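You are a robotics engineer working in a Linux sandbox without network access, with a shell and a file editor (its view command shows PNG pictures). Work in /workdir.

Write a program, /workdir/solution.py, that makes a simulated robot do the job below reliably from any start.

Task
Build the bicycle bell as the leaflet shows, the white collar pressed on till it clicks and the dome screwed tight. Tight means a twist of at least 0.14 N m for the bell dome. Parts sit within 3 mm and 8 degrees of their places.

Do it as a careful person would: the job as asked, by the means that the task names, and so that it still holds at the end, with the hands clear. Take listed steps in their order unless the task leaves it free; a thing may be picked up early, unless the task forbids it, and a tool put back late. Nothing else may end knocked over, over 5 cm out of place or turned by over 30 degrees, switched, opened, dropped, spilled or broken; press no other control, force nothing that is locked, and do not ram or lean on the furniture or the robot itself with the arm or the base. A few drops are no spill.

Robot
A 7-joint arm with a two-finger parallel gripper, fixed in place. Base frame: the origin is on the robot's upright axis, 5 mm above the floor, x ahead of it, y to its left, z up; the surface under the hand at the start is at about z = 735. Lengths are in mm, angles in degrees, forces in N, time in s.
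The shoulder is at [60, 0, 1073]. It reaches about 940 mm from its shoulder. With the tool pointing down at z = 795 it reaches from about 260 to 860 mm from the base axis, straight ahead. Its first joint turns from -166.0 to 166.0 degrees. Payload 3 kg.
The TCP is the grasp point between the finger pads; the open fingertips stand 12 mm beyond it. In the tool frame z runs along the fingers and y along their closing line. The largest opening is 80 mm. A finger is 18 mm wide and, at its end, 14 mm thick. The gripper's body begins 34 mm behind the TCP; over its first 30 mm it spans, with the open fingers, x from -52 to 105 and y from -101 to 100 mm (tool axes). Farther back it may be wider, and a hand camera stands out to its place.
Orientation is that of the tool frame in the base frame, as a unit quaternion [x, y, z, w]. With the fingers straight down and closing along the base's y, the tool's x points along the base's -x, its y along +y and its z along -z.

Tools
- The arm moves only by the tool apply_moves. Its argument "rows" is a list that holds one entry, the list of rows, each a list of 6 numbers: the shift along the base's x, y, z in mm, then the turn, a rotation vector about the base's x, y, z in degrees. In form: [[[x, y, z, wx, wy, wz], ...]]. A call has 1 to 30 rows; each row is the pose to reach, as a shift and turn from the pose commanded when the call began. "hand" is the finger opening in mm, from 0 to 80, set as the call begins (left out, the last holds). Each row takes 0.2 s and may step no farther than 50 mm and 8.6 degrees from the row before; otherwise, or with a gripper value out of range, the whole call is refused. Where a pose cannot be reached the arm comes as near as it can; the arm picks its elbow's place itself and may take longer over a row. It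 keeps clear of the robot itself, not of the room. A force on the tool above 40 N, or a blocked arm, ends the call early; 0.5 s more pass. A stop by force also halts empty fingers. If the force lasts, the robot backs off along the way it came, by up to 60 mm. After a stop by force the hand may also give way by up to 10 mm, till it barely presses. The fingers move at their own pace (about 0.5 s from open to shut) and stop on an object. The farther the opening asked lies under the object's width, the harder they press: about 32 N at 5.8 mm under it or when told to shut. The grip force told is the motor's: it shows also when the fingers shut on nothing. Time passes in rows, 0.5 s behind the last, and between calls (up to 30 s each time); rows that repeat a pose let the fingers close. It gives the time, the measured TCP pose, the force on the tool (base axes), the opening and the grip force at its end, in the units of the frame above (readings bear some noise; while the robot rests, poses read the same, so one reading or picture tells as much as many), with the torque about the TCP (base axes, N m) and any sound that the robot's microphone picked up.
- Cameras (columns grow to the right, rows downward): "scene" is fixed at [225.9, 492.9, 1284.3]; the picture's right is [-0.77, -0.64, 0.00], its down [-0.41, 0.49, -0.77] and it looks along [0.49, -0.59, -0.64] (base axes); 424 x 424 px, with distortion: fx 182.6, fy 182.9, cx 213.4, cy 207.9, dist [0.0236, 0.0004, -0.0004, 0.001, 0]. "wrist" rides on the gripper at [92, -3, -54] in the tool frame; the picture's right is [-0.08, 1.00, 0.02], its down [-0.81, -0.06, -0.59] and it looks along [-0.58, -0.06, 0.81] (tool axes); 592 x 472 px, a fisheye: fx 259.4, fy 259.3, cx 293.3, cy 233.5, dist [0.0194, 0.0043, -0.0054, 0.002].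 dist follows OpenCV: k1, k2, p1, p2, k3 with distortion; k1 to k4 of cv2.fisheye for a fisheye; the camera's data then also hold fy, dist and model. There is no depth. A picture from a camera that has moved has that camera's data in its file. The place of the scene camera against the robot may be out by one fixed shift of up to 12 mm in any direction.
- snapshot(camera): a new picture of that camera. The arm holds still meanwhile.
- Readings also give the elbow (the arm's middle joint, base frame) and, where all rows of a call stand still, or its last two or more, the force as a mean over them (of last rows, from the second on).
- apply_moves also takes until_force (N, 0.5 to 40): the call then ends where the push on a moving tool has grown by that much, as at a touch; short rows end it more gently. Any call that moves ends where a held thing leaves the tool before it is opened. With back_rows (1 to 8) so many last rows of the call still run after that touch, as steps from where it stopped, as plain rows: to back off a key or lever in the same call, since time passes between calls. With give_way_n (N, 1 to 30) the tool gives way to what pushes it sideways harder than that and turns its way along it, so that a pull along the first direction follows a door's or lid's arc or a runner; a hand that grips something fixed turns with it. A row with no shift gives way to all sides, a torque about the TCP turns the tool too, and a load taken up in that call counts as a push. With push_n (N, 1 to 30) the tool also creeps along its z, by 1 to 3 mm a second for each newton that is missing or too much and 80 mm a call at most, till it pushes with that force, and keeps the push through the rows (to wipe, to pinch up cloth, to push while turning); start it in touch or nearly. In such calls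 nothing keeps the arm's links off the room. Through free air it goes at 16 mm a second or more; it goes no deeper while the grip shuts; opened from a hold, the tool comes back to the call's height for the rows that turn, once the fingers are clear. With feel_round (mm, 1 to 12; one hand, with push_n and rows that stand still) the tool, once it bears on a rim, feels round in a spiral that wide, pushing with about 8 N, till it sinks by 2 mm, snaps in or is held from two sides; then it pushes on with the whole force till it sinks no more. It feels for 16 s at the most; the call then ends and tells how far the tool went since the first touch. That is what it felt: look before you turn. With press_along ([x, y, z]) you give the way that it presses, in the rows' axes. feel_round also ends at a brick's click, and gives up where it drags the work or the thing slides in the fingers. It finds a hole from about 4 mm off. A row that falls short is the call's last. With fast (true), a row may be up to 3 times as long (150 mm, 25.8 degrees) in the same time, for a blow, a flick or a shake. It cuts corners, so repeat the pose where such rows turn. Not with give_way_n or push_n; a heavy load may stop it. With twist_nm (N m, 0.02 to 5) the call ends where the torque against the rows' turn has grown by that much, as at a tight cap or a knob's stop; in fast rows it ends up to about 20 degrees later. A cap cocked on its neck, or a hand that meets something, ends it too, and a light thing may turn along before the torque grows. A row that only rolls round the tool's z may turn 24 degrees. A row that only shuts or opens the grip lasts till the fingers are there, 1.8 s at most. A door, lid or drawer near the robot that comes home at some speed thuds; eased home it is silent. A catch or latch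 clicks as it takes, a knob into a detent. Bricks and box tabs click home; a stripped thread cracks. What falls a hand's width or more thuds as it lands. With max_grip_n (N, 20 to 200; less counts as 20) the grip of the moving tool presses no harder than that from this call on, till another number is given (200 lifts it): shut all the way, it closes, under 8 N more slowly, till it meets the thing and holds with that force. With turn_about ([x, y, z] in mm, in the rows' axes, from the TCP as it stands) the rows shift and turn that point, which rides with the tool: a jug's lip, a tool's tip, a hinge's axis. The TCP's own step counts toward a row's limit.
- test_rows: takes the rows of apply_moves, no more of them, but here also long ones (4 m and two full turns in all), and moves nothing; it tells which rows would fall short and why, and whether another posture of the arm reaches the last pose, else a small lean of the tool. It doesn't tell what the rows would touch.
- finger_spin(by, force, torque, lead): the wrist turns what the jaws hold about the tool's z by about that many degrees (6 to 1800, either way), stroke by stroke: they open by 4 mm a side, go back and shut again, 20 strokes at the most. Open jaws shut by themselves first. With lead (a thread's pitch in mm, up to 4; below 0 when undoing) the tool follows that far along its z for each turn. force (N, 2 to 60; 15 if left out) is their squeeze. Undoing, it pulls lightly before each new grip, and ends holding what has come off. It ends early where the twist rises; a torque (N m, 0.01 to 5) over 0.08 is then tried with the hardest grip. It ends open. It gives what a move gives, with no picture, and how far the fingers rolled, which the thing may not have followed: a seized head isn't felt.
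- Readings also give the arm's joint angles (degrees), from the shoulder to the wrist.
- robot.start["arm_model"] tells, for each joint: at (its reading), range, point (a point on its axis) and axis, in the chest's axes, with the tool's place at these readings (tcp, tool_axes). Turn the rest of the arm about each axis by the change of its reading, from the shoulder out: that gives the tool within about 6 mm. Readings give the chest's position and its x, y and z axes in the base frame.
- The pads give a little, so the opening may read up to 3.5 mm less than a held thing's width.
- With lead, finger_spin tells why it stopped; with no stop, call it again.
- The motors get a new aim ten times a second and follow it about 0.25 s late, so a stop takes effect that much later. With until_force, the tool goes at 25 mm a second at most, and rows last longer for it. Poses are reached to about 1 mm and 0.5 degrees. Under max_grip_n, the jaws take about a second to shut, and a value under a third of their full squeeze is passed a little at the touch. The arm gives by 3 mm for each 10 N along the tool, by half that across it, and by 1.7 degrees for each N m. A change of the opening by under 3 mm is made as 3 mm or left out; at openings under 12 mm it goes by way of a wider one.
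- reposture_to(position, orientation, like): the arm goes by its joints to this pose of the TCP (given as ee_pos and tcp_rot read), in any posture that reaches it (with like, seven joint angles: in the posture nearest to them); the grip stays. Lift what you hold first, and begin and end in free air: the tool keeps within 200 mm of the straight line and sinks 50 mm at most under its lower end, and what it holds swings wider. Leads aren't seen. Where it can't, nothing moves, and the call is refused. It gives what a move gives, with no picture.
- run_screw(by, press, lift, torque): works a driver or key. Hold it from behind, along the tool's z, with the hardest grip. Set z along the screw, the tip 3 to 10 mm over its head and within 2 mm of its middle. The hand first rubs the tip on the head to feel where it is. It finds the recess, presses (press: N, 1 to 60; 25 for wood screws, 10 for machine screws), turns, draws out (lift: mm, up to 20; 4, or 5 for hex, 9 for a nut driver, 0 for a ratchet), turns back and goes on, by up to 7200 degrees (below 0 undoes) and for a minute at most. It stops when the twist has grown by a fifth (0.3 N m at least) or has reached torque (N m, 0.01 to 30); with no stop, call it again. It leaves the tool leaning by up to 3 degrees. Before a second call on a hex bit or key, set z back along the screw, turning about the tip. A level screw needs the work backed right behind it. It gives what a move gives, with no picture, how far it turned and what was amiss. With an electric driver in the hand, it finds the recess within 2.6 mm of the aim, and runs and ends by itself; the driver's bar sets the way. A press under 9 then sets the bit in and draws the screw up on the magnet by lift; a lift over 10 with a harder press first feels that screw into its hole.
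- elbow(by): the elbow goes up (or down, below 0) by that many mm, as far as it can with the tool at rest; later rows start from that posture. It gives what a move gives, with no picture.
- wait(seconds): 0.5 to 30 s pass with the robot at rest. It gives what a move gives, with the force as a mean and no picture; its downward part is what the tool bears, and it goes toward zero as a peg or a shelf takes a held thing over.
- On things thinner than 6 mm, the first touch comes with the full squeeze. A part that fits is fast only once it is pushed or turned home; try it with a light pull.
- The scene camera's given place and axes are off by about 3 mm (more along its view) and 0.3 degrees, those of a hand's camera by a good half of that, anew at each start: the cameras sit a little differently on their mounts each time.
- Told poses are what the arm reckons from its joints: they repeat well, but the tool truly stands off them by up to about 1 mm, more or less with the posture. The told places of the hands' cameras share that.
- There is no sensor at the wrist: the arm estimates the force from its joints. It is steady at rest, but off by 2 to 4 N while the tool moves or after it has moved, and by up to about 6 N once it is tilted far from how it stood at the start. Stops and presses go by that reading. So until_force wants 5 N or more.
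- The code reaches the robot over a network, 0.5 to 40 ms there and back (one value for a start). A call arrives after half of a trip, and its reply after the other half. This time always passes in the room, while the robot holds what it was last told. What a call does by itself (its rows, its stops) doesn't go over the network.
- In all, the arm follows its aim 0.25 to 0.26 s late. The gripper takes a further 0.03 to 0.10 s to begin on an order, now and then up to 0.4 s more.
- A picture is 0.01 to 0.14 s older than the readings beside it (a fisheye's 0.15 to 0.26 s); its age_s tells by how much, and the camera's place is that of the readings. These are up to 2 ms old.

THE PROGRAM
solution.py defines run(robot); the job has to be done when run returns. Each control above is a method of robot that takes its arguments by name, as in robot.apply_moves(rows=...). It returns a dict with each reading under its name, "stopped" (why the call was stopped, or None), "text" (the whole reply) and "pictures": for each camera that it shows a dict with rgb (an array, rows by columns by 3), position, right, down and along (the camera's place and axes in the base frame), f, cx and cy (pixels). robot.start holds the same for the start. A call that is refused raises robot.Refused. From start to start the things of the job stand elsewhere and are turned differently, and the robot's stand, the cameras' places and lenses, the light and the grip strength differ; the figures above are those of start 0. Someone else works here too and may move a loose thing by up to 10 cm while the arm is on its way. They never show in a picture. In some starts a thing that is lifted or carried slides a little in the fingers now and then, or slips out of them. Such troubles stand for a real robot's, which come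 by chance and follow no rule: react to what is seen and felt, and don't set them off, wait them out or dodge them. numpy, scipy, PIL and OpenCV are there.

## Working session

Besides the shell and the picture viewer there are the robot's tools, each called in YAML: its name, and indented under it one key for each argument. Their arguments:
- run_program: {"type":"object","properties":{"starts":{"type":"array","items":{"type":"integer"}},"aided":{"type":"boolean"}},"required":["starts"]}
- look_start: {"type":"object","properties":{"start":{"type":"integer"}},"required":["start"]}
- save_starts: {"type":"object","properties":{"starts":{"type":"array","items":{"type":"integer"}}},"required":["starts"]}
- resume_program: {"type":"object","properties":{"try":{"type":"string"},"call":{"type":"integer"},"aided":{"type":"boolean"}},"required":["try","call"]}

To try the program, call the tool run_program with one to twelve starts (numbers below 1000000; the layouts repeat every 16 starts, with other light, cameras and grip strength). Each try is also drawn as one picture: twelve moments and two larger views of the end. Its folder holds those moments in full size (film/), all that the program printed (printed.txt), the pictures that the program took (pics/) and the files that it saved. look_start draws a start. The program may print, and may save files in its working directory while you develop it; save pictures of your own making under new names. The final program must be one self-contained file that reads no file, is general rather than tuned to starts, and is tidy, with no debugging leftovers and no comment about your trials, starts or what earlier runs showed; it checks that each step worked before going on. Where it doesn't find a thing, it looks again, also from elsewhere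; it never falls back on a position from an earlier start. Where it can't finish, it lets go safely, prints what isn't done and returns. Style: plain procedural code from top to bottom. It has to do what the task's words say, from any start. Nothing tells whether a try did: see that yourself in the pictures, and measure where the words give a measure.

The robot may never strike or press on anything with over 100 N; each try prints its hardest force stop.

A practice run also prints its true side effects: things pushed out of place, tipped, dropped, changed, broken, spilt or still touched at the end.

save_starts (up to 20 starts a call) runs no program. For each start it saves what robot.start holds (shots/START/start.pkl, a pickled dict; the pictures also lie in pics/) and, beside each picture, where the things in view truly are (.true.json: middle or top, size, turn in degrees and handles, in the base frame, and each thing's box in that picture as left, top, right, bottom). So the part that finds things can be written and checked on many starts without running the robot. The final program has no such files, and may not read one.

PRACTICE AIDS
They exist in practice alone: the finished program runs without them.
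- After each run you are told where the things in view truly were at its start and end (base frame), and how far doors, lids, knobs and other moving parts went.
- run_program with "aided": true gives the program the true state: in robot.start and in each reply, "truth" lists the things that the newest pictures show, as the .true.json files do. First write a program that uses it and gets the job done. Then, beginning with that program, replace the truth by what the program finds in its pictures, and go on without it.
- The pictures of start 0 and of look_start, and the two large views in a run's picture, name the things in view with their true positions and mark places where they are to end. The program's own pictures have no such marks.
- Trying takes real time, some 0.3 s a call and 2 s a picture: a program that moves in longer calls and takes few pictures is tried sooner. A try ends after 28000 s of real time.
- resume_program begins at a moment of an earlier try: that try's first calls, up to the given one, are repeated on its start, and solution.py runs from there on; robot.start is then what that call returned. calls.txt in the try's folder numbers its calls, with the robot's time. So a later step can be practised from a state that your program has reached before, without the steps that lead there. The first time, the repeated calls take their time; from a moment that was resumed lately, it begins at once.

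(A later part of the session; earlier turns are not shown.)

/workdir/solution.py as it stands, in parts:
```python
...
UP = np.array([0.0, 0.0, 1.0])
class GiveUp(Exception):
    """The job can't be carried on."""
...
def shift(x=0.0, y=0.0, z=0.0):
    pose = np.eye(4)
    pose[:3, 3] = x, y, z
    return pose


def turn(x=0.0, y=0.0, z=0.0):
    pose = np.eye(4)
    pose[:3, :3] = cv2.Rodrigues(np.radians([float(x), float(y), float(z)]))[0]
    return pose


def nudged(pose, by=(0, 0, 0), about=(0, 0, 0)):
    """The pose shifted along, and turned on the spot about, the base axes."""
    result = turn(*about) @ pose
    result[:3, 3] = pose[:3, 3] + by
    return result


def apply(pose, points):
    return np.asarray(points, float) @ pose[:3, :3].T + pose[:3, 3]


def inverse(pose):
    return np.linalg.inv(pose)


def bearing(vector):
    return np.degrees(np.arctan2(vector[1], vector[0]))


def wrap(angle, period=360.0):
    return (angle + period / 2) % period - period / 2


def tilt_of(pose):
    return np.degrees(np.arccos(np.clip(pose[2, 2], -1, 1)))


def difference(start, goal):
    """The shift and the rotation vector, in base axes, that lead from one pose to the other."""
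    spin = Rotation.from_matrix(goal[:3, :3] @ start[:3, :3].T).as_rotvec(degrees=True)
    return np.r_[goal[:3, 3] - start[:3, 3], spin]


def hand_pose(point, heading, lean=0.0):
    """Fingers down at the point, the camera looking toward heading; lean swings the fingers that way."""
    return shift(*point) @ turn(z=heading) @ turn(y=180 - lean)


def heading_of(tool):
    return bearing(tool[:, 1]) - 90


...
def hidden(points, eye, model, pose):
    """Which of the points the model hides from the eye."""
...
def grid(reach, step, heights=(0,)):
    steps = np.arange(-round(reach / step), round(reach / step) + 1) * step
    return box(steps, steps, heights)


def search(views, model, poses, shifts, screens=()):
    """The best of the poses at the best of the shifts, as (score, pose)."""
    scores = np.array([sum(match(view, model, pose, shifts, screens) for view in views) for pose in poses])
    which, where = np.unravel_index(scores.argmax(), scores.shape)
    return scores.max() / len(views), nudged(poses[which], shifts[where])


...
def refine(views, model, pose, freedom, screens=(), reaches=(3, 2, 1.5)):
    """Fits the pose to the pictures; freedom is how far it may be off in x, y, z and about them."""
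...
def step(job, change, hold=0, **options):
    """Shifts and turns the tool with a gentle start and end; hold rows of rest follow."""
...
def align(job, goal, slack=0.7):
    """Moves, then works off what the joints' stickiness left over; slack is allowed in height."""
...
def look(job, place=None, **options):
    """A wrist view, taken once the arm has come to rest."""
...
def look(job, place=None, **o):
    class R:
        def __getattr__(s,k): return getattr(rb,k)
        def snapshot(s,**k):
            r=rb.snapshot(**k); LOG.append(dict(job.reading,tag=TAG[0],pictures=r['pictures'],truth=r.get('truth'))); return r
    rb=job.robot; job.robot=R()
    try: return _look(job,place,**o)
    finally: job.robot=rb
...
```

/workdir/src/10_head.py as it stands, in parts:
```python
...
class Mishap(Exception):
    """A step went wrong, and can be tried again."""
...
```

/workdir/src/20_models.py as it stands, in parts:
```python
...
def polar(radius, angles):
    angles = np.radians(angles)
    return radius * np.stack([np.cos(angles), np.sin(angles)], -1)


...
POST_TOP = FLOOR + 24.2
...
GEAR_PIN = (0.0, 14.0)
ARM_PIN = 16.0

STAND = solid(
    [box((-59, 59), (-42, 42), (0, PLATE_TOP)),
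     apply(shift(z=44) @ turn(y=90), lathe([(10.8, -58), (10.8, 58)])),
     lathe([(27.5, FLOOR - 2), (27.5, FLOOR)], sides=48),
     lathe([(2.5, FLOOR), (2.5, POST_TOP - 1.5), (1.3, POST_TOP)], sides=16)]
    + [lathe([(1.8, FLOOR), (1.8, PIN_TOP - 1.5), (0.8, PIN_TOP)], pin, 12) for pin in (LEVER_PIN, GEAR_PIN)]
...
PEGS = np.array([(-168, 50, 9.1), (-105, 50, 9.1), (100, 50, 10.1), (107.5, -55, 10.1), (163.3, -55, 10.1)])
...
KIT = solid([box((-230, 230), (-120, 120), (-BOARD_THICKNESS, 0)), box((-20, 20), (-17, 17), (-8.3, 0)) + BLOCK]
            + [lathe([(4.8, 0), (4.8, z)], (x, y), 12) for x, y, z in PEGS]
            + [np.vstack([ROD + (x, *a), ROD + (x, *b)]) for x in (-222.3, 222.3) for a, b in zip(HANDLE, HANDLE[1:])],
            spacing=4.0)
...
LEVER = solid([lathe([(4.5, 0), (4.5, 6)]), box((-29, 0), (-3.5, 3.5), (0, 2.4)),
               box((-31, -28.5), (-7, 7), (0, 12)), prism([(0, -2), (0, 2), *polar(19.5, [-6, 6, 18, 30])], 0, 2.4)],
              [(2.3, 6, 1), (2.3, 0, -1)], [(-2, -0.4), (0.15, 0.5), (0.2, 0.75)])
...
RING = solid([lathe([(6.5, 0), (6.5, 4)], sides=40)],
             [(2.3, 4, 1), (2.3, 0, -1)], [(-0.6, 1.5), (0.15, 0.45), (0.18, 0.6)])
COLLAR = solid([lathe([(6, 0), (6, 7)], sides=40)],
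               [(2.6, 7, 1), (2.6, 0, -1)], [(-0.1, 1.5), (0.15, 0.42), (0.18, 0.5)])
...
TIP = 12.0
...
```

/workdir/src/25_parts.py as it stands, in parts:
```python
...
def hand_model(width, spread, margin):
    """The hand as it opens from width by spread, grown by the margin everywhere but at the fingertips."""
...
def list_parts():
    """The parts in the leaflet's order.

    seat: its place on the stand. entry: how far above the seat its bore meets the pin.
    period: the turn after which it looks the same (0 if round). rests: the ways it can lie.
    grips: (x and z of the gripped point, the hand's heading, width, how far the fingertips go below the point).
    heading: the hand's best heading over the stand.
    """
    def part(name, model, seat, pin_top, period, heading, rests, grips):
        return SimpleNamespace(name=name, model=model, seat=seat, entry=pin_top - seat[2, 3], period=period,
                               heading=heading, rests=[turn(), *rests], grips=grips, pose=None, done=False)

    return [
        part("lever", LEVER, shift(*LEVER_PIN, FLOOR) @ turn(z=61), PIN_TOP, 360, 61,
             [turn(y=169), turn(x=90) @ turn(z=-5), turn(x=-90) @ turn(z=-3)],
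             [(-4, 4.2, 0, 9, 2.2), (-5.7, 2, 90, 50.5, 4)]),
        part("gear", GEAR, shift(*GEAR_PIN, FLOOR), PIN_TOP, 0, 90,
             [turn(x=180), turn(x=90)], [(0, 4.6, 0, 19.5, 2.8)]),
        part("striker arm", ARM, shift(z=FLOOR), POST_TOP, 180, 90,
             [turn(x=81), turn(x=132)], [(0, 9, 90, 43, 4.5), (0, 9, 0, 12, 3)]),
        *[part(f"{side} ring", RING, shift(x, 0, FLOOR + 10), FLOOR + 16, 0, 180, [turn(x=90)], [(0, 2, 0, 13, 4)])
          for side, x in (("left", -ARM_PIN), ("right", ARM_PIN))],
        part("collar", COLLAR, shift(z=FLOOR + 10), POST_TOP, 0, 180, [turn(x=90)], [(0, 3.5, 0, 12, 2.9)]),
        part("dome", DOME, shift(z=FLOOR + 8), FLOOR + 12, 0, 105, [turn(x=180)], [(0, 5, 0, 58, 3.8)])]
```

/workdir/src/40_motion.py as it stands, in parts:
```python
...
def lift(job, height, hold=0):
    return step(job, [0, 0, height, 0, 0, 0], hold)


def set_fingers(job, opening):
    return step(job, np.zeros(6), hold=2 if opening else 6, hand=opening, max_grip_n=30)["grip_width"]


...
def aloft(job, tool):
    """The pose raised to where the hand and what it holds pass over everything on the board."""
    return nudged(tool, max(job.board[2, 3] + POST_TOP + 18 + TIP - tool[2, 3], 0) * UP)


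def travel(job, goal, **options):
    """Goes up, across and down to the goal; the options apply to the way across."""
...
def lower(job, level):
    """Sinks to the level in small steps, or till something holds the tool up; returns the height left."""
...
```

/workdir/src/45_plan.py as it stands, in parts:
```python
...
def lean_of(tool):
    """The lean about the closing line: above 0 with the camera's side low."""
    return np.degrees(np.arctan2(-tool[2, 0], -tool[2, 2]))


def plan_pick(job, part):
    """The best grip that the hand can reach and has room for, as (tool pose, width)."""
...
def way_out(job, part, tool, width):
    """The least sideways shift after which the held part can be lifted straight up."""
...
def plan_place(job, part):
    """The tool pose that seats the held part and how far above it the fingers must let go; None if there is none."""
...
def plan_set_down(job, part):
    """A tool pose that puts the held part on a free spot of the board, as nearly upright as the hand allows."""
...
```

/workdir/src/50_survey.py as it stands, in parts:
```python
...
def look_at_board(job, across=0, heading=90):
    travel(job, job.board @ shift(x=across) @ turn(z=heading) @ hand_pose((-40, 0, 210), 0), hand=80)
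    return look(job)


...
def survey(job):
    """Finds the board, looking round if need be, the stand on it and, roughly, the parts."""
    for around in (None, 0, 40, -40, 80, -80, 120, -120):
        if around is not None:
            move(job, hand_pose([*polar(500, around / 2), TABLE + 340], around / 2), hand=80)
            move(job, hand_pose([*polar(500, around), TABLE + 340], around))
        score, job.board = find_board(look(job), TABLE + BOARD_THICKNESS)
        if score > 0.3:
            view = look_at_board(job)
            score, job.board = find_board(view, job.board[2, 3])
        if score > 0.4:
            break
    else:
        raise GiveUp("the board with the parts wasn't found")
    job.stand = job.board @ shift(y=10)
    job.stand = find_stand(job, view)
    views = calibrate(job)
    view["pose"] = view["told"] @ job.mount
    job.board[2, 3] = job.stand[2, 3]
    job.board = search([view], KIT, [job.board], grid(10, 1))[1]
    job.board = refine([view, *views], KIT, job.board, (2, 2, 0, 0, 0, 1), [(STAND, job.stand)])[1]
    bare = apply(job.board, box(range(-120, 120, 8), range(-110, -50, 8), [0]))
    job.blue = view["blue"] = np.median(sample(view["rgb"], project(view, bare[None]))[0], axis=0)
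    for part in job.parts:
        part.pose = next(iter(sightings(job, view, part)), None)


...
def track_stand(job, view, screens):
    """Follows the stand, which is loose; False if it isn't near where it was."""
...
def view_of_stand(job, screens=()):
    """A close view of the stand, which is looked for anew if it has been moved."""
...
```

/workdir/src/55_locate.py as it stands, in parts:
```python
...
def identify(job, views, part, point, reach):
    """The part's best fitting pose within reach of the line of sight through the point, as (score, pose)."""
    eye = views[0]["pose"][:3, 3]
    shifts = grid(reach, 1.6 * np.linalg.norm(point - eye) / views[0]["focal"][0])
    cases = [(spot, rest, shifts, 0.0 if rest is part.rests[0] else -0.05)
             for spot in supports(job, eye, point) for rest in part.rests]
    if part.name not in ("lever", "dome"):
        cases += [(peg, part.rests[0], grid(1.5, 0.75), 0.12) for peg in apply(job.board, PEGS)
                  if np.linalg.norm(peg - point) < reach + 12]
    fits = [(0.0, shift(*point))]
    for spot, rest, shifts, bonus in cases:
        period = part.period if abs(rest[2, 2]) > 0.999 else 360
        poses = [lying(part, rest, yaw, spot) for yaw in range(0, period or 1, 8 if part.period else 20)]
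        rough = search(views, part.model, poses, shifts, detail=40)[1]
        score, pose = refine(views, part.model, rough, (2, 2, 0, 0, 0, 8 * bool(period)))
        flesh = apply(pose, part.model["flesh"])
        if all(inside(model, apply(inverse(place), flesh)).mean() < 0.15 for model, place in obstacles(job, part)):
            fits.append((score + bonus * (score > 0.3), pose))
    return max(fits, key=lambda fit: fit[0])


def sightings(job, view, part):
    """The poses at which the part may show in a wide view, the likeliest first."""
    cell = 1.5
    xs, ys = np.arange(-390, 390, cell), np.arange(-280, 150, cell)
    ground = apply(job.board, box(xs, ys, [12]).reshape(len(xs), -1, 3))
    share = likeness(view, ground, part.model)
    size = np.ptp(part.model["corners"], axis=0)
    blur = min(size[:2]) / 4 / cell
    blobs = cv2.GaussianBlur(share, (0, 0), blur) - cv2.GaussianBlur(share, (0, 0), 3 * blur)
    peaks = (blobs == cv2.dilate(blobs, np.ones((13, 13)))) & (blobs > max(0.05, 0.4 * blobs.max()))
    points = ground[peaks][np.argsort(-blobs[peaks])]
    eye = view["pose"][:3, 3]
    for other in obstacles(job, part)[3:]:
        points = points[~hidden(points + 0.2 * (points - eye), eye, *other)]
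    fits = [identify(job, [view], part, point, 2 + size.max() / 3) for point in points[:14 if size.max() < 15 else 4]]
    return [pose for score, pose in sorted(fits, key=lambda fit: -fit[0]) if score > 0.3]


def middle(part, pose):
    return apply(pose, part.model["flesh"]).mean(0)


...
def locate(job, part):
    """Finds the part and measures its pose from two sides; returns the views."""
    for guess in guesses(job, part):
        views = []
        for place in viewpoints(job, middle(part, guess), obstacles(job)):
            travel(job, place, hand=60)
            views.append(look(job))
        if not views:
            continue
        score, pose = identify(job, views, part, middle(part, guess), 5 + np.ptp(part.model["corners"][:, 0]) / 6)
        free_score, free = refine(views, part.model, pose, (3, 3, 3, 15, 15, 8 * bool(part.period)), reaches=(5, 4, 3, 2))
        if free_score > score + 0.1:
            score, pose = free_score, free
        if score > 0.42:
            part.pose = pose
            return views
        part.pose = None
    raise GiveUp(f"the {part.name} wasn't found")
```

```bash
cd /workdir && python3 - <<'E'
s=open('src/25_parts.py').read()
s=s.replace("period, heading, rests, grips):","period, heading, holder, rests, grips):").replace("heading=heading, rests=[turn(), *rests], grips=grips, pose=None, done=False)","heading=heading, holder=holder, rests=[turn(), *rests], grips=grips,\n                               pose=None, done=False)")
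s=s.replace("360, 61,\n","360, 61, None,\n").replace("PIN_TOP, 0, 90,\n","PIN_TOP, 0, 90, PEGS[1],\n").replace("POST_TOP, 180, 90,\n","POST_TOP, 180, 90, PEGS[0],\n")
s=s.replace('''0, 180, [turn(x=90)], [(0, 2, 0, 13, 4)])
          for side, x in (("left", -ARM_PIN), ("right", ARM_PIN))],''','''0, 180, peg,
               [turn(x=90)], [(0, 2, 0, 13, 4)])
          for side, x, peg in (("left", -ARM_PIN, PEGS[4]), ("right", ARM_PIN, PEGS[3]))],''')
s=s.replace("POST_TOP, 0, 180, [turn(x=90)],","POST_TOP, 0, 180, PEGS[2],\n             [turn(x=90)],").replace("0, 105, [turn(x=180)]","0, 105, None,\n             [turn(x=180)]")
s=s.replace("heading: the hand's best heading over the stand.","heading: the hand's best heading over the stand. holder: the kit's peg for it, where it is looked for first.")
open('src/25_parts.py','w').write(s)
s=open('src/50_survey.py').read()
s=s.replace('''        part.pose = next(iter(sightings(job, view, part)), None)
''','''        if part.holder is None:
            part.pose = next(iter(sightings(job, view, part)), None)
        else:
            part.pose = job.board @ shift(*part.holder)
''')
open('src/50_survey.py','w').write(s)
s=open('src/55_locate.py').read()
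s=s.replace('''    cases = [(spot, rest, shifts, 0.0 if rest is part.rests[0] else -0.05)
''','''    cases = [(spot, rest, shifts, -0.05 * (rest is not part.rests[0]))
''')
s=s.replace('''    return [pose for score, pose in sorted(fits, key=lambda fit: -fit[0]) if score > 0.3]
''','''    fits.sort(key=lambda fit: np.linalg.norm(fit[1][:3, 3] - job.board[:3, 3]) / 1500 - fit[0])
    return [pose for score, pose in fits if score > 0.3]
''')
a=s.index('        score, pose = identify(job, views, part, middle(part, guess)')
s=s[:a]+'''        score, pose = identify(job, views, part, middle(part, guess), 5 + np.ptp(part.model["corners"][:, 0]) / 6)
        free = refine(views, part.model, pose, (3, 3, 3, 15, 15, 8 * bool(part.period)), reaches=(5, 4, 3, 2))
        if free[0] > score + 0.1:
            score, pose = free
        for model, similar in ((RING, COLLAR), (COLLAR, RING)):
            rival = SimpleNamespace(**{**vars(part), "model": similar})
            if part.model is model and identify(job, views, rival, middle(part, pose), 4)[0] > score + 0.02:
                score = 0
        if score > 0.42:
            part.pose = pose
            return views
    raise GiveUp(f"the {part.name} wasn't found")


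'''
s=s.replace("        if not views:\n","        part.pose = None\n        if not views:\n")
open('src/55_locate.py','w').write(s)
E
cat > src/60_steps.py <<'E'
# ---------------------------------------------------------------- the steps of the job

def fingers(job):
    return hand_model(round(job.reading["grip_width"]), 0, 0), job.tool


def grip(job, part, width):
    """Shuts the fingers on the part and keeps its pose in the hand."""
    reading = set_fingers(job, 0)
    if not width - 4 < reading < width + 2:
        set_fingers(job, min(max(reading, width) + SPREAD, 80))
        raise Mishap(f"the fingers shut to {reading} mm")
    job.hold, job.width = inverse(job.tool) @ part.pose, width
    x, z = next(way[:2] for way in part.grips if way[3] == width)
    job.hold[1, 3] -= apply(job.hold, (x, 0, z))[1]


def let_go(job, part, spread=5):
    part.pose, job.hold = job.tool @ job.hold, None
    set_fingers(job, job.width + spread)


def pick(job, part):
    locate(job, part)
    tool, width = plan_pick(job, part)
    above = apply(part.pose, part.model["corners"])[:, 2].max() + TIP + 12 - tool[2, 3]
    travel(job, nudged(tool, above * UP), hand=width + SPREAD)
    screens = [fingers(job), (STAND, job.stand), (KIT, job.board)]
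    view = look(job)
    if not hidden(middle(part, part.pose)[None], view["pose"][:3, 3], STAND, job.stand).any():
        score, pose = search([view], part.model, [part.pose], grid(4, 0.5), screens)
        if score < 0.2 or np.linalg.norm(difference(pose, part.pose)) > 2.5:
            raise Mishap("it isn't where it was a moment ago")
    align(job, nudged(tool, 3 * UP), slack=1.2)
    if lower(job, tool[2, 3]) > 2:
        raise Mishap("the fingers met something on the way down")
    grip(job, part, width)
    aside = way_out(job, part, tool, width)
    part.pose = None
    lift(job, 3 if aside.any() else 10, hold=1)
    if aside.any():
        step(job, [*aside, 0, 0, 0], hold=1)


def check_hold(job, part, view):
    """Measures whether the part has slid or tipped in the fingers."""
    screens = [fingers(job)]
    pivot = job.tool @ shift(z=TIP - 2)
    tips = range(-24, 25, 2) if part.model is LEVER else [0]
    poses = [pivot @ turn(y=tip) @ inverse(pivot) @ job.tool @ job.hold for tip in tips]
    before = search([view], part.model, [job.tool @ job.hold], grid(0, 1, np.arange(-0.8, 0.9, 0.2)), screens)[0]
    score, pose = search([view], part.model, poses, grid(0, 1, np.arange(-8, 2, 0.2)), screens)
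    if score > before + 0.06:
        job.hold = inverse(job.tool) @ pose


def place(job, part):
    """Carries the held part to its pin, feeds it on and lets go."""
    for looked in range(3):
        plan = plan_place(job, part)
        if plan is None:
            raise Mishap("it has to be taken another way")
        if looked == 2:
            break
        if looked:
            view = look(job)
            if not track_stand(job, view, [fingers(job), (part.model, job.tool @ job.hold)]):
                raise Mishap("the stand isn't where it was")
            check_hold(job, part, view)
        else:
            travel(job, aloft(job, plan[0]))
    tool, short = plan
    for offset in [(0, 0), *polar(1.1, [0, 180, 90, 270]), *polar(2.0, range(0, 360, 45))]:
        aim = nudged(tool, apply(turn(z=heading_of(tool)), (*offset, part.entry + 2.5)))
        align(job, aim, slack=1.2)
        if lower(job, tool[2, 3] + short) + short < part.entry - 2:
            return let_go(job, part)
        lift(job, 3, hold=1)
    raise Mishap("it didn't go onto its pin")


def set_down(job, part):
    tool = plan_set_down(job, part)
    travel(job, nudged(tool, 8 * UP))
    lift(job, 0, hold=2)
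    lower(job, tool[2, 3])
    let_go(job, part, SPREAD)


def seat_error(job, view, part):
    """The part's height over its seat and its turn from it, or None if it isn't on its pin."""
    screens = [(STAND, job.stand)] + [(p.model, p.pose) for p in job.parts if p.done and p is not part]
    seat = job.stand @ part.seat
    poses = [seat @ turn(z=yaw) for yaw in (range(-90, 90, 3) if part.period else [0])]
    rough = search([view], part.model, poses, grid(0.4, 0.4, np.arange(-4, part.entry + 1, 0.5)), screens)[1]
    score, pose = refine([view], part.model, rough, (0.1, 0.1, 2, 0, 0, 3 * bool(part.period)), screens, (2, 1.5))
    if score < 0.25:
        return None
    part.pose = pose
    return difference(seat, pose)[[2, 5]]


def is_seated(job, part):
    view = view_of_stand(job, [(part.model, part.seat)])
    error = seat_error(job, view, part)
    return error is not None and error[0] < (12 if part.model is COLLAR else 2.2) and abs(error[1]) < 4.5


def fit(job, part):
    """Puts the part on its pin; tries again, from wherever it then lies, till it is seen to sit there."""
    for _ in range(8):
        try:
            pick(job, part)
            place(job, part)
        except Mishap as mishap:
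            print(f"{part.name}: {mishap}")
        try:
            if job.hold is not None:
                set_down(job, part)
            elif is_seated(job, part):
                part.done = True
                return
        except Mishap as mishap:
            print(f"{part.name}: {mishap}")
    raise GiveUp(f"the {part.name} could not be put in its place")


def press_collar(job, collar):
    """Pushes on the collar's top, one finger each side of the post, till it clicks."""
    for limit in (28, 32, 34):
        tool = job.stand @ hand_pose((0, 0, POST_TOP + TIP + 2), 180)
        travel(job, nudged(tool, 4 * UP), hand=7.5)
        align(job, tool, slack=1.2)
        free = job.reading["force"][2]
        for _ in range(40):
            reading = lift(job, -1.0, hold=1)
            if reading.get("heard") and "thud" not in reading["heard"] or reading["force"][2] - free > limit:
                break
        lift(job, 25)
        if reading.get("heard") and "thud" not in reading["heard"]:
            return
        view_of_stand(job)
    print("collar: pressed hard three times, but no click was heard")


def screw_dome(job, dome):
    """Turns the dome clockwise, stroke by stroke, till the twist stands well above that of free running."""
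    twists, turned, rise = [], 0, 0.0
    while turned < 9 * 360:
        rim = max(dome.seat[2, 3] - turned / 360 * PITCH, DOME_HOME)
        dome.pose = job.stand @ shift(z=rim)
        tool = dome.pose @ hand_pose((0, 0, TIP + 2), dome.heading)
        if twists:
            step(job, difference(job.tool, tool) * [0, 0, 0, 0, 0, 1], pace=11)
        else:
            travel(job, tool, hand=58 + SPREAD)
        align(job, tool)
        grip(job, dome, 58)
        lift(job, -1.2)
        end, tight = turned + 100, False
        while turned < end and not tight:
            angle = min(4 if rise > 0.09 else 20 if turned < 900 else 10, end - turned)
            twists.append(step(job, [0, 0, 0, 0, 0, -angle], pace=10)["wrist_torque"][2])
            turned += angle
            free = twists[-45:-5] if len(twists) > 12 else [0, 0.5]
            rise = twists[-1] - np.median(free)
            tight = np.mean(twists[-3:]) - np.median(free) > 0.18 + np.std(free)
        lift(job, 1.0)
        let_go(job, dome, SPREAD)
        if tight:
            return
    raise GiveUp("the dome doesn't get tight")


def clear_away(job):
    """Puts down whatever is held and takes the hand away from the work."""
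    if job.hold is not None:
        set_down(job, next(part for part in job.parts if not part.done))
    if job.stand is not None:
        look_at_board(job)


def run(robot):
    job = SimpleNamespace(robot=robot, parts=list_parts(), mount=np.eye(4), board=None, stand=None, blue=None,
                          hold=None, width=0)
    note(job, robot.start)
    lever, gear, arm, left_ring, right_ring, collar, dome = job.parts
    try:
        survey(job)
        for part in (lever, gear, arm):
            fit(job, part)
        for ring in (left_ring, right_ring):
            ring.seat = turn(z=wrap(difference(job.stand, arm.pose)[5], 180)) @ ring.seat
            fit(job, ring)
        fit(job, collar)
        press_collar(job, collar)
        fit(job, dome)
        screw_dome(job, dome)
        print("The bell is built.", seat_error(job, view_of_stand(job), dome))
    except (GiveUp, Mishap, robot.Refused) as trouble:
        print(f"Stopped: {trouble}. Not done:", ", ".join(part.name for part in job.parts if not part.done))
    clear_away(job)
E
sed -i 's/^ARM_PIN = 16.0/ARM_PIN = 16.0\nPITCH = 0.8\nDOME_HOME = FLOOR + 4.8 # the rim of the tight dome/' src/20_models.py
cat > dev.py <<'E'


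# ======== development logging
import pickle, time, traceback
np.set_printoptions(suppress=True, precision=2, linewidth=170)
LOG = []; OUT = {'log': LOG}; TAG = ['survey']; JOB = []; LINES = []
def P4(p): return np.r_[p[:3, 3], bearing(p[:, 0]), tilt_of(p)].round(1).tolist()
def say(*a):
    LINES.append('%6.1f ' % (JOB[0].reading['clock'] if JOB else 0) + ' '.join(map(str, a)))
class Spy:
    def __init__(s, r): s.r = r
    def __getattr__(s, k): return getattr(s.r, k)
    def snapshot(s, **k):
        r = s.r.snapshot(**k); j = JOB[0]
        LOG.append(dict(j.reading, tag=TAG[-1], pictures=r['pictures'], truth=r.get('truth'), hold=j.hold, stand=j.stand, poses=[p.pose for p in j.parts], done=[p.done for p in j.parts]))
        return r
    def apply_moves(s, **k):
        r = s.r.apply_moves(**k)
        if r.get('heard'): say('HEARD', r['heard'], TAG[-1])
        if r['stopped']: say('STOPPED', r['stopped'], TAG[-1], 'at', P4(inverse(JOB[0].board) @ shift(*r['ee_pos']))[:3])
        if np.linalg.norm(r['force']) > 10 and 'press' not in TAG[-1]: say('FORCE', r['force'], TAG[-1])
        OUT.setdefault('moves', []).append((r['clock'], TAG[-1], k['rows'][0][-1], r['ee_pos'], r['force'], r['wrist_torque'], r['grip_width']))
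        return r
def wrapf(name, after=None, tag=False):
    f = globals()[name]
    def g(*a, **k):
        if tag: TAG.append(name + (' ' + a[1].name if len(a) > 1 and hasattr(a[1], 'name') else ''))
        t = time.process_time()
        try: r = f(*a, **k)
        finally:
            if tag: TAG.pop()
        if after: after(r, *a)
        return r
    globals()[name] = g
_note = note
def note(job, r):
    JOB[:] = [job]; return _note(job, r)
LAST = {}
wrapf('refine', lambda r, *a: LAST.update(refine=r[0]))
wrapf('search', lambda r, *a: (LAST.update(search2=LAST.get('search'), search=r[0]), TAG[-1].startswith('pick') and say(' pregrasp %.2f' % r[0], difference(a[2][0], r[1])[:3])))
B4 = lambda p: P4(inverse(JOB[0].board) @ p)
for n in ('calibrate', 'pick', 'place', 'set_down', 'press_collar', 'screw_dome', 'is_seated'): wrapf(n, tag=True)
wrapf('identify', lambda r, j, v, p, *a: len(v) > 1 and say(' identify', p.name, '%.2f' % r[0], B4(r[1])))
wrapf('sightings', lambda r, j, v, p: say(' sightings', p.name, [B4(x) for x in r[:3]]))
wrapf('locate', lambda r, j, p: say('located', p.name, B4(p.pose)), True)
wrapf('plan_pick', lambda r, j, p: say(' plan_pick', B4(r[0])[:3], 'head %.0f lean %.0f' % (heading_of(inverse(j.board) @ r[0]), lean_of(r[0])), r[1]))
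wrapf('plan_place', lambda r, j, p: say(' plan_place', r and ('head %.0f lean %.0f' % (heading_of(inverse(j.stand) @ r[0]), lean_of(r[0])), float(r[1]))))
wrapf('grip', lambda r, j, p, w: 'screw' in TAG[-1] or say(' grip', j.reading['grip_width'], P4(j.hold)))
wrapf('lower', lambda r, j, l: say(' lower left %.1f' % r, j.reading['force']))
wrapf('way_out', lambda r, *a: r.any() and say(' way_out', r))
wrapf('check_hold', lambda r, j, p, v: say(' hold %.2f %.2f' % (LAST['search2'], LAST['search']), P4(j.hold)))
wrapf('track_stand', lambda r, j, *a: say(' stand %.2f' % LAST['refine'], B4(j.stand)))
wrapf('seat_error', lambda r, j, v, p: say('seat', p.name, '%.2f' % LAST['refine'], r))
_print = print
def print(*a): say('PRINT', *a); _print(*a)
_run = run
def run(robot):
    try: _run(Spy(robot))
    except Exception: _print(traceback.format_exc()[-900:])
    finally:
        j = JOB[0]; OUT.update(mount=j.mount, stand=j.stand, board=j.board, blue=j.blue)
        pickle.dump(OUT, open('log.pkl', 'wb')); open('log.txt', 'w').write('\n'.join(LINES) + '\n')
E
cat > build.sh <<'E'
#!/bin/sh
cd /workdir
cat src/[0-8]*.py > solution.py
[ "$1" = final ] || cat dev.py >> solution.py
python3 -c "import solution"
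E
chmod +x build.sh; ./build.sh
```

```text
(no output)
```

run_program:
  starts: [2,7]
  aided: true

```text
start 2: the program ran to its end; ended at 164 s after 104 calls; force stops 0; side effects: none; picture: runs/018_start2/film.png
truly, at the start (base frame, mm): thumb lever middle [597.0, 533.0, 756.0], turned 2.0 degrees; gear wheel middle [709.0, 478.0, 754.0], turned 81.0 degrees; striker arm middle [701.0, 540.0, 759.0], turned 116.0 degrees; striker ring middle [634.0, 253.0, 754.0], turned -92.0 degrees; bell dome middle [696.0, 191.0, 753.0], turned 152.0 degrees; bell stand middle [684.0, 368.0, 785.0], turned -82.0 degrees; bell kit board middle [674.0, 367.0, 754.0], turned -82.0 degrees
truly, at the end (base frame, mm): thumb lever middle [670.0, 384.0, 810.0], turned -82.0 degrees; gear wheel middle [698.0, 370.0, 807.0], turned 58.0 degrees; striker arm middle [701.0, 540.0, 759.0], turned 116.0 degrees; striker ring middle [634.0, 253.0, 754.0], turned -92.0 degrees; striker ring middle [642.0, 198.0, 754.0], turned 96.0 degrees; retaining collar middle [737.0, 275.0, 756.0], turned 8.0 degrees; bell dome middle [696.0, 191.0, 753.0], turned 152.0 degrees; bell stand middle [684.0, 368.0, 785.0], turned -82.0 degrees; bell kit board middle [674.0, 367.0, 754.0], turned -82.0 degrees; bell leaflet middle [907.0, 399.0, 863.0], turned -82.0 degrees
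Stopped: the striker arm wasn't found. Not done: striker arm, left ring, right ring, collar, dome

start 7: the program ran to its end; ended at 783 s after 554 calls; force stops 0; side effects: none; picture: runs/018_start7/film.png
truly, at the start (base frame, mm): thumb lever middle [715.0, 302.0, 773.0], turned -140.0 degrees; striker arm middle [817.0, 299.0, 776.0], turned 80.0 degrees; bell dome middle [740.0, -68.0, 770.0], turned -165.0 degrees; folded blue t-shirt middle [637.0, -322.0, 799.0], turned -95.0 degrees; folded blue t-shirt middle [639.0, -321.0, 778.0], turned -94.0 degrees; folded blue t-shirt middle [641.0, -329.0, 757.0], turned -97.0 degrees
truly, at the end (base frame, mm): thumb lever middle [752.0, 155.0, 827.0], turned -99.0 degrees; gear wheel middle [776.0, 135.0, 824.0], turned -121.0 degrees; striker arm middle [762.0, 136.0, 829.0], turned 84.0 degrees; striker ring middle [760.0, 119.0, 833.0], turned -97.0 degrees; striker ring middle [764.0, 152.0, 833.0], turned 100.0 degrees; retaining collar middle [762.0, 136.0, 835.0], turned 110.0 degrees; bell dome middle [743.0, -84.0, 770.0], turned -162.0 degrees; bell stand middle [762.0, 136.0, 802.0], turned -95.0 degrees; bell kit board middle [752.0, 137.0, 771.0], turned -95.0 degrees; bell leaflet middle [985.0, 115.0, 880.0], turned -95.0 degrees
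dome: it left the fingers
dome: it left the fingers
dome: it left the fingers
dome: it left the fingers
dome: it left the fingers
dome: it left the fingers
dome: it left the fingers
dome: it left the fingers
Stopped: the dome could not be put in its place. Not done: dome
```

```bash
cd /workdir && tail -n +12 runs/018_start2/log.txt | cut -c1-170; head -112 runs/018_start7/log.txt | grep -v plan_place | cut -c1-170
```

```text
  71.8  hold 0.60 0.61 [-4.0, -0.0, 14.4, 179.9, 179.7]
  71.8  plan_place ('head 61 lean -0', 2.0)
  81.1  lower left 0.0 [-1.1, 1.8, 2.2]
  87.0  stand 0.53 [0.2, 10.6, 0.0, -0.1, 0.0]
  87.0 seat lever 0.52 [-0.82  0.48]
  97.5 located gear [-104.5, 50.2, 9.1, 82.1, 0.0]
  97.5  plan_pick [-104.5, 50.3, 23.0] head -248 lean 7 19.5
 107.9  pregrasp 0.69 [ 0.  -0.5  0. ]
 112.7  lower left 0.0 [-0.8, -0.6, 1.9]
 114.8  grip 17.4 [1.4, -0.0, 13.5, -150.0, 173.1]
 116.0  plan_place ('head 90 lean 7', 3.0)
 119.5  plan_place ('head 90 lean 7', 3.0)
 121.0  stand 0.56 [0.4, 10.5, 0.0, -0.2, 0.0]
 121.0  hold 0.74 0.74 [1.4, -0.0, 13.5, -150.0, 173.1]
 121.0  plan_place ('head 90 lean 7', 3.0)
 128.0  lower left 0.0 [-2.3, -0.6, -1.2]
 133.2  stand 0.60 [0.5, 10.9, 0.0, 0.1, 0.0]
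 133.2 seat gear 0.52 [0.67 0.  ]
 136.8  sightings striker arm [[-167.4, 50.3, 9.1, -165.2, 0.0], [-167.4, 50.3, 9.1, -165.2, 0.0]]
 141.8  sightings striker arm [[-169.0, 50.5, 9.1, -160.0, 0.0], [-169.0, 50.5, 9.1, -160.0, 0.0]]
 149.8  sightings striker arm [[-168.0, 49.5, 9.1, -162.5, 0.0], [-168.0, 49.5, 9.1, -162.5, 0.0]]
 155.0  sightings striker arm [[-167.7, 50.6, 9.1, -165.1, 0.0], [-167.7, 50.6, 9.1, -165.1, 0.0]]
 159.8  sightings striker arm [[-167.7, 49.3, 9.1, -163.6, 0.0], [-167.7, 49.3, 9.1, -163.6, 0.0]]
 159.8 PRINT Stopped: the striker arm wasn't found. Not done: striker arm, left ring, right ring, collar, dome
  30.1  sightings lever [[-154.1, -52.4, 8.3, 16.4, 0.0], [-151.9, -52.5, 8.3, 15.2, 0.0], [388.9, -107.7, -12.0, 91.2, 0.0]]
  30.1  sightings dome [[204.8, 8.0, 0.0, 95.5, 0.0]]
  47.4  identify lever 0.67 [-153.7, -52.1, 8.3, 15.7, 0.0]
  47.4 located lever [-153.7, -52.1, 8.3, 15.7, 0.0]
  47.4  plan_pick [-157.6, -53.2, 22.3] head 16 lean 0 9
  60.2  pregrasp 0.67 [0. 0. 0.]
  67.5  lower left 0.0 [1.6, 0.6, 1.8]
  69.8  grip 8.2 [-4.2, 0.0, 14.0, 180.0, 179.8]
  76.5  stand 0.55 [-0.1, 10.3, 0.0, -0.1, 0.0]
  76.5  hold 0.28 0.30 [-4.2, 0.0, 14.0, 180.0, 179.8]
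  85.1  lower left 0.0 [1.9, -0.9, 2.5]
  91.1  stand 0.55 [-0.4, 10.3, 0.0, -0.2, 0.0]
  91.1 seat lever 0.51 [-1.05 -3.07]
 104.5  identify gear 0.43 [-105.4, 50.1, 9.1, 95.5, 0.0]
 104.5 located gear [-105.4, 50.1, 9.1, 95.5, 0.0]
 104.5  plan_pick [-105.4, 50.1, 22.9] head -254 lean 0 19.5
 111.1  pregrasp 0.62 [ 0.  -0.5  0. ]
 116.6  lower left 0.0 [1.8, 0.8, 1.1]
 119.0  grip 17.3 [0.3, 0.0, 13.2, -170.4, 179.8]
 125.2  stand 0.58 [-0.4, 10.3, 0.0, -0.4, 0.0]
 125.2  hold 0.59 0.59 [0.3, 0.0, 13.2, -170.4, 179.8]
 136.8  lower left 0.0 [2.8, 0.8, 3.1]
 141.8  stand 0.65 [-0.3, 10.2, 0.0, -0.3, 0.0]
 141.8 seat gear 0.37 [-0.61  0.  ]
 152.6 located striker arm [-168.3, 49.9, 9.1, 175.2, 0.0]
 152.6  plan_pick [-168.3, 50.0, 25.8] head 85 lean 14 43
 165.9  pregrasp 0.67 [0. 0. 0.]
 174.5  lower left 0.0 [1.2, 1.1, 2.2]
 176.8  grip 42.2 [4.0, 0.0, 16.1, 90.1, 165.8]
 183.3  stand 0.56 [-0.3, 10.4, 0.0, -0.5, 0.0]
 183.3  hold 0.63 0.63 [4.0, 0.0, 16.1, 90.1, 165.8]
 213.3  lower left 0.7 [1.1, 0.8, 1.8]
 218.3  stand 0.69 [-0.3, 10.4, 0.0, -0.1, 0.0]
 218.3 seat striker arm 0.55 [-1.07 -0.22]
 231.7  identify left ring 0.87 [163.1, -54.4, 10.1, 95.5, 0.0]
 231.7  identify left ring 0.60 [162.5, -55.5, 10.1, 95.5, 0.0]
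 231.7 located left ring [163.1, -54.4, 10.1, 95.5, 0.0]
 231.7  plan_pick [163.1, -54.4, 20.1] head -194 lean 0 13
 241.2  pregrasp 0.72 [0. 0. 0.]
 249.8  lower left 0.0 [2.6, 1.1, 0.8]
 252.1  grip 11.9 [-0.3, 0.0, 10.2, -110.0, 179.8]
 258.6  stand 0.63 [-0.4, 10.4, 0.0, 0.0, 0.0]
 258.6  hold 0.63 0.63 [-0.3, 0.0, 10.2, -110.0, 179.8]
 268.8  lower left 0.0 [0.3, -0.3, 1.9]
 276.6  stand 0.58 [-0.1, 10.2, 0.0, 0.1, 0.0]
 276.6 seat left ring 0.54 [-0.35  0.  ]
 289.4  identify right ring 0.83 [107.0, -54.4, 10.1, 95.5, 0.0]
 289.4  identify right ring 0.67 [107.2, -55.2, 10.1, 95.5, 0.0]
 289.4 located right ring [107.0, -54.4, 10.1, 95.5, 0.0]
 289.4  plan_pick [107.0, -54.4, 20.1] head -194 lean 0 13
 298.8  pregrasp 0.72 [0.5 0.5 0. ]
 311.4  lower left 0.0 [1.4, -0.7, 1.3]
 313.7  grip 12.2 [-0.3, 0.0, 9.8, -109.6, 179.8]
 319.9  stand 0.60 [-0.3, 10.3, 0.0, -0.1, 0.0]
 319.9  hold 0.52 0.55 [-0.3, 0.0, 9.8, -109.6, 179.8]
 329.2  lower left 0.0 [1.9, -0.7, 1.6]
 337.2  stand 0.63 [-0.3, 10.7, 0.0, -0.2, 0.0]
 337.2 seat right ring 0.49 [-0.83  0.  ]
 349.9  identify collar 1.04 [99.6, 50.5, 10.1, 95.5, 0.0]
 349.9  identify collar 0.72 [99.7, 51.4, 10.1, 95.5, 0.0]
 349.9 located collar [99.6, 50.5, 10.1, 95.5, 0.0]
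 349.9  plan_pick [99.6, 50.5, 22.7] head 66 lean 0 12
 356.3  pregrasp 0.83 [ 0.  -0.5  0. ]
 364.0  lower left 0.0 [1.0, -0.1, 0.7]
 366.3  grip 10.9 [-0.1, 0.0, 12.8, 149.9, 179.6]
 375.6  stand 0.61 [-0.1, 10.5, 0.0, -0.1, 0.0]
 375.6  hold 0.36 0.36 [-0.1, 0.0, 12.8, 149.9, 179.6]
 395.0  lower left 1.2 [2.3, 0.5, 5.2]
 403.2  stand 0.61 [-0.3, 10.2, 0.0, -0.2, 0.0]
 403.2 seat collar 0.77 [1.49 0.  ]
 426.4 HEARD snap press_collar collar
 442.7  identify dome 0.69 [204.8, 9.0, 0.0, 95.5, 0.0]
 442.7 located dome [204.8, 9.0, 0.0, 95.5, 0.0]
 442.7  plan_pick [204.8, 9.0, 13.2] head 86 lean 0 58
 449.0  pregrasp 0.77 [ 0.5 -0.5  0. ]
 456.1  lower left 0.0 [1.5, 1.2, 1.8]
 458.4  grip 57.1 [-0.5, -0.0, 12.9, 170.0, 179.6]
 460.8 STOPPED stopped in row 3: the held thing left the tool; the commanded pose is now the measured one place dome at [204.5, 9.0, 65.3]
 461.9 PRINT dome: it left the fingers
 467.2  stand 0.69 [-0.6, 10.8, 0.0, -0.2, 0.0]
 467.2 seat dome 0.02 None
 470.7  sightings dome [[208.3, 8.0, 0.0, 95.5, 0.0]]
 483.7  identify dome 0.65 [208.0, 9.0, 0.0, 95.5, 0.0]
 483.7 located dome [208.0, 9.0, 0.0, 95.5, 0.0]
 483.7  plan_pick [208.0, 9.0, 13.2] head 86 lean 0 58
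 489.9  pregrasp 0.79 [0. 0. 0.]
 496.1  lower left 0.0 [3.5, 0.5, 0.0]
 498.4  grip 57.1 [0.4, 0.0, 12.8, 170.4, 179.7]
 498.4 FORCE [-0.3, 4.3, -11.4] pick dome
 500.6 STOPPED stopped in row 3: the held thing left the tool; the commanded pose is now the measured one place dome at [207.9, 9.3, 65.2]
 501.7 PRINT dome: it left the fingers
 507.1  stand 0.69 [-0.5, 10.7, 0.0, -0.0, 0.0]
```

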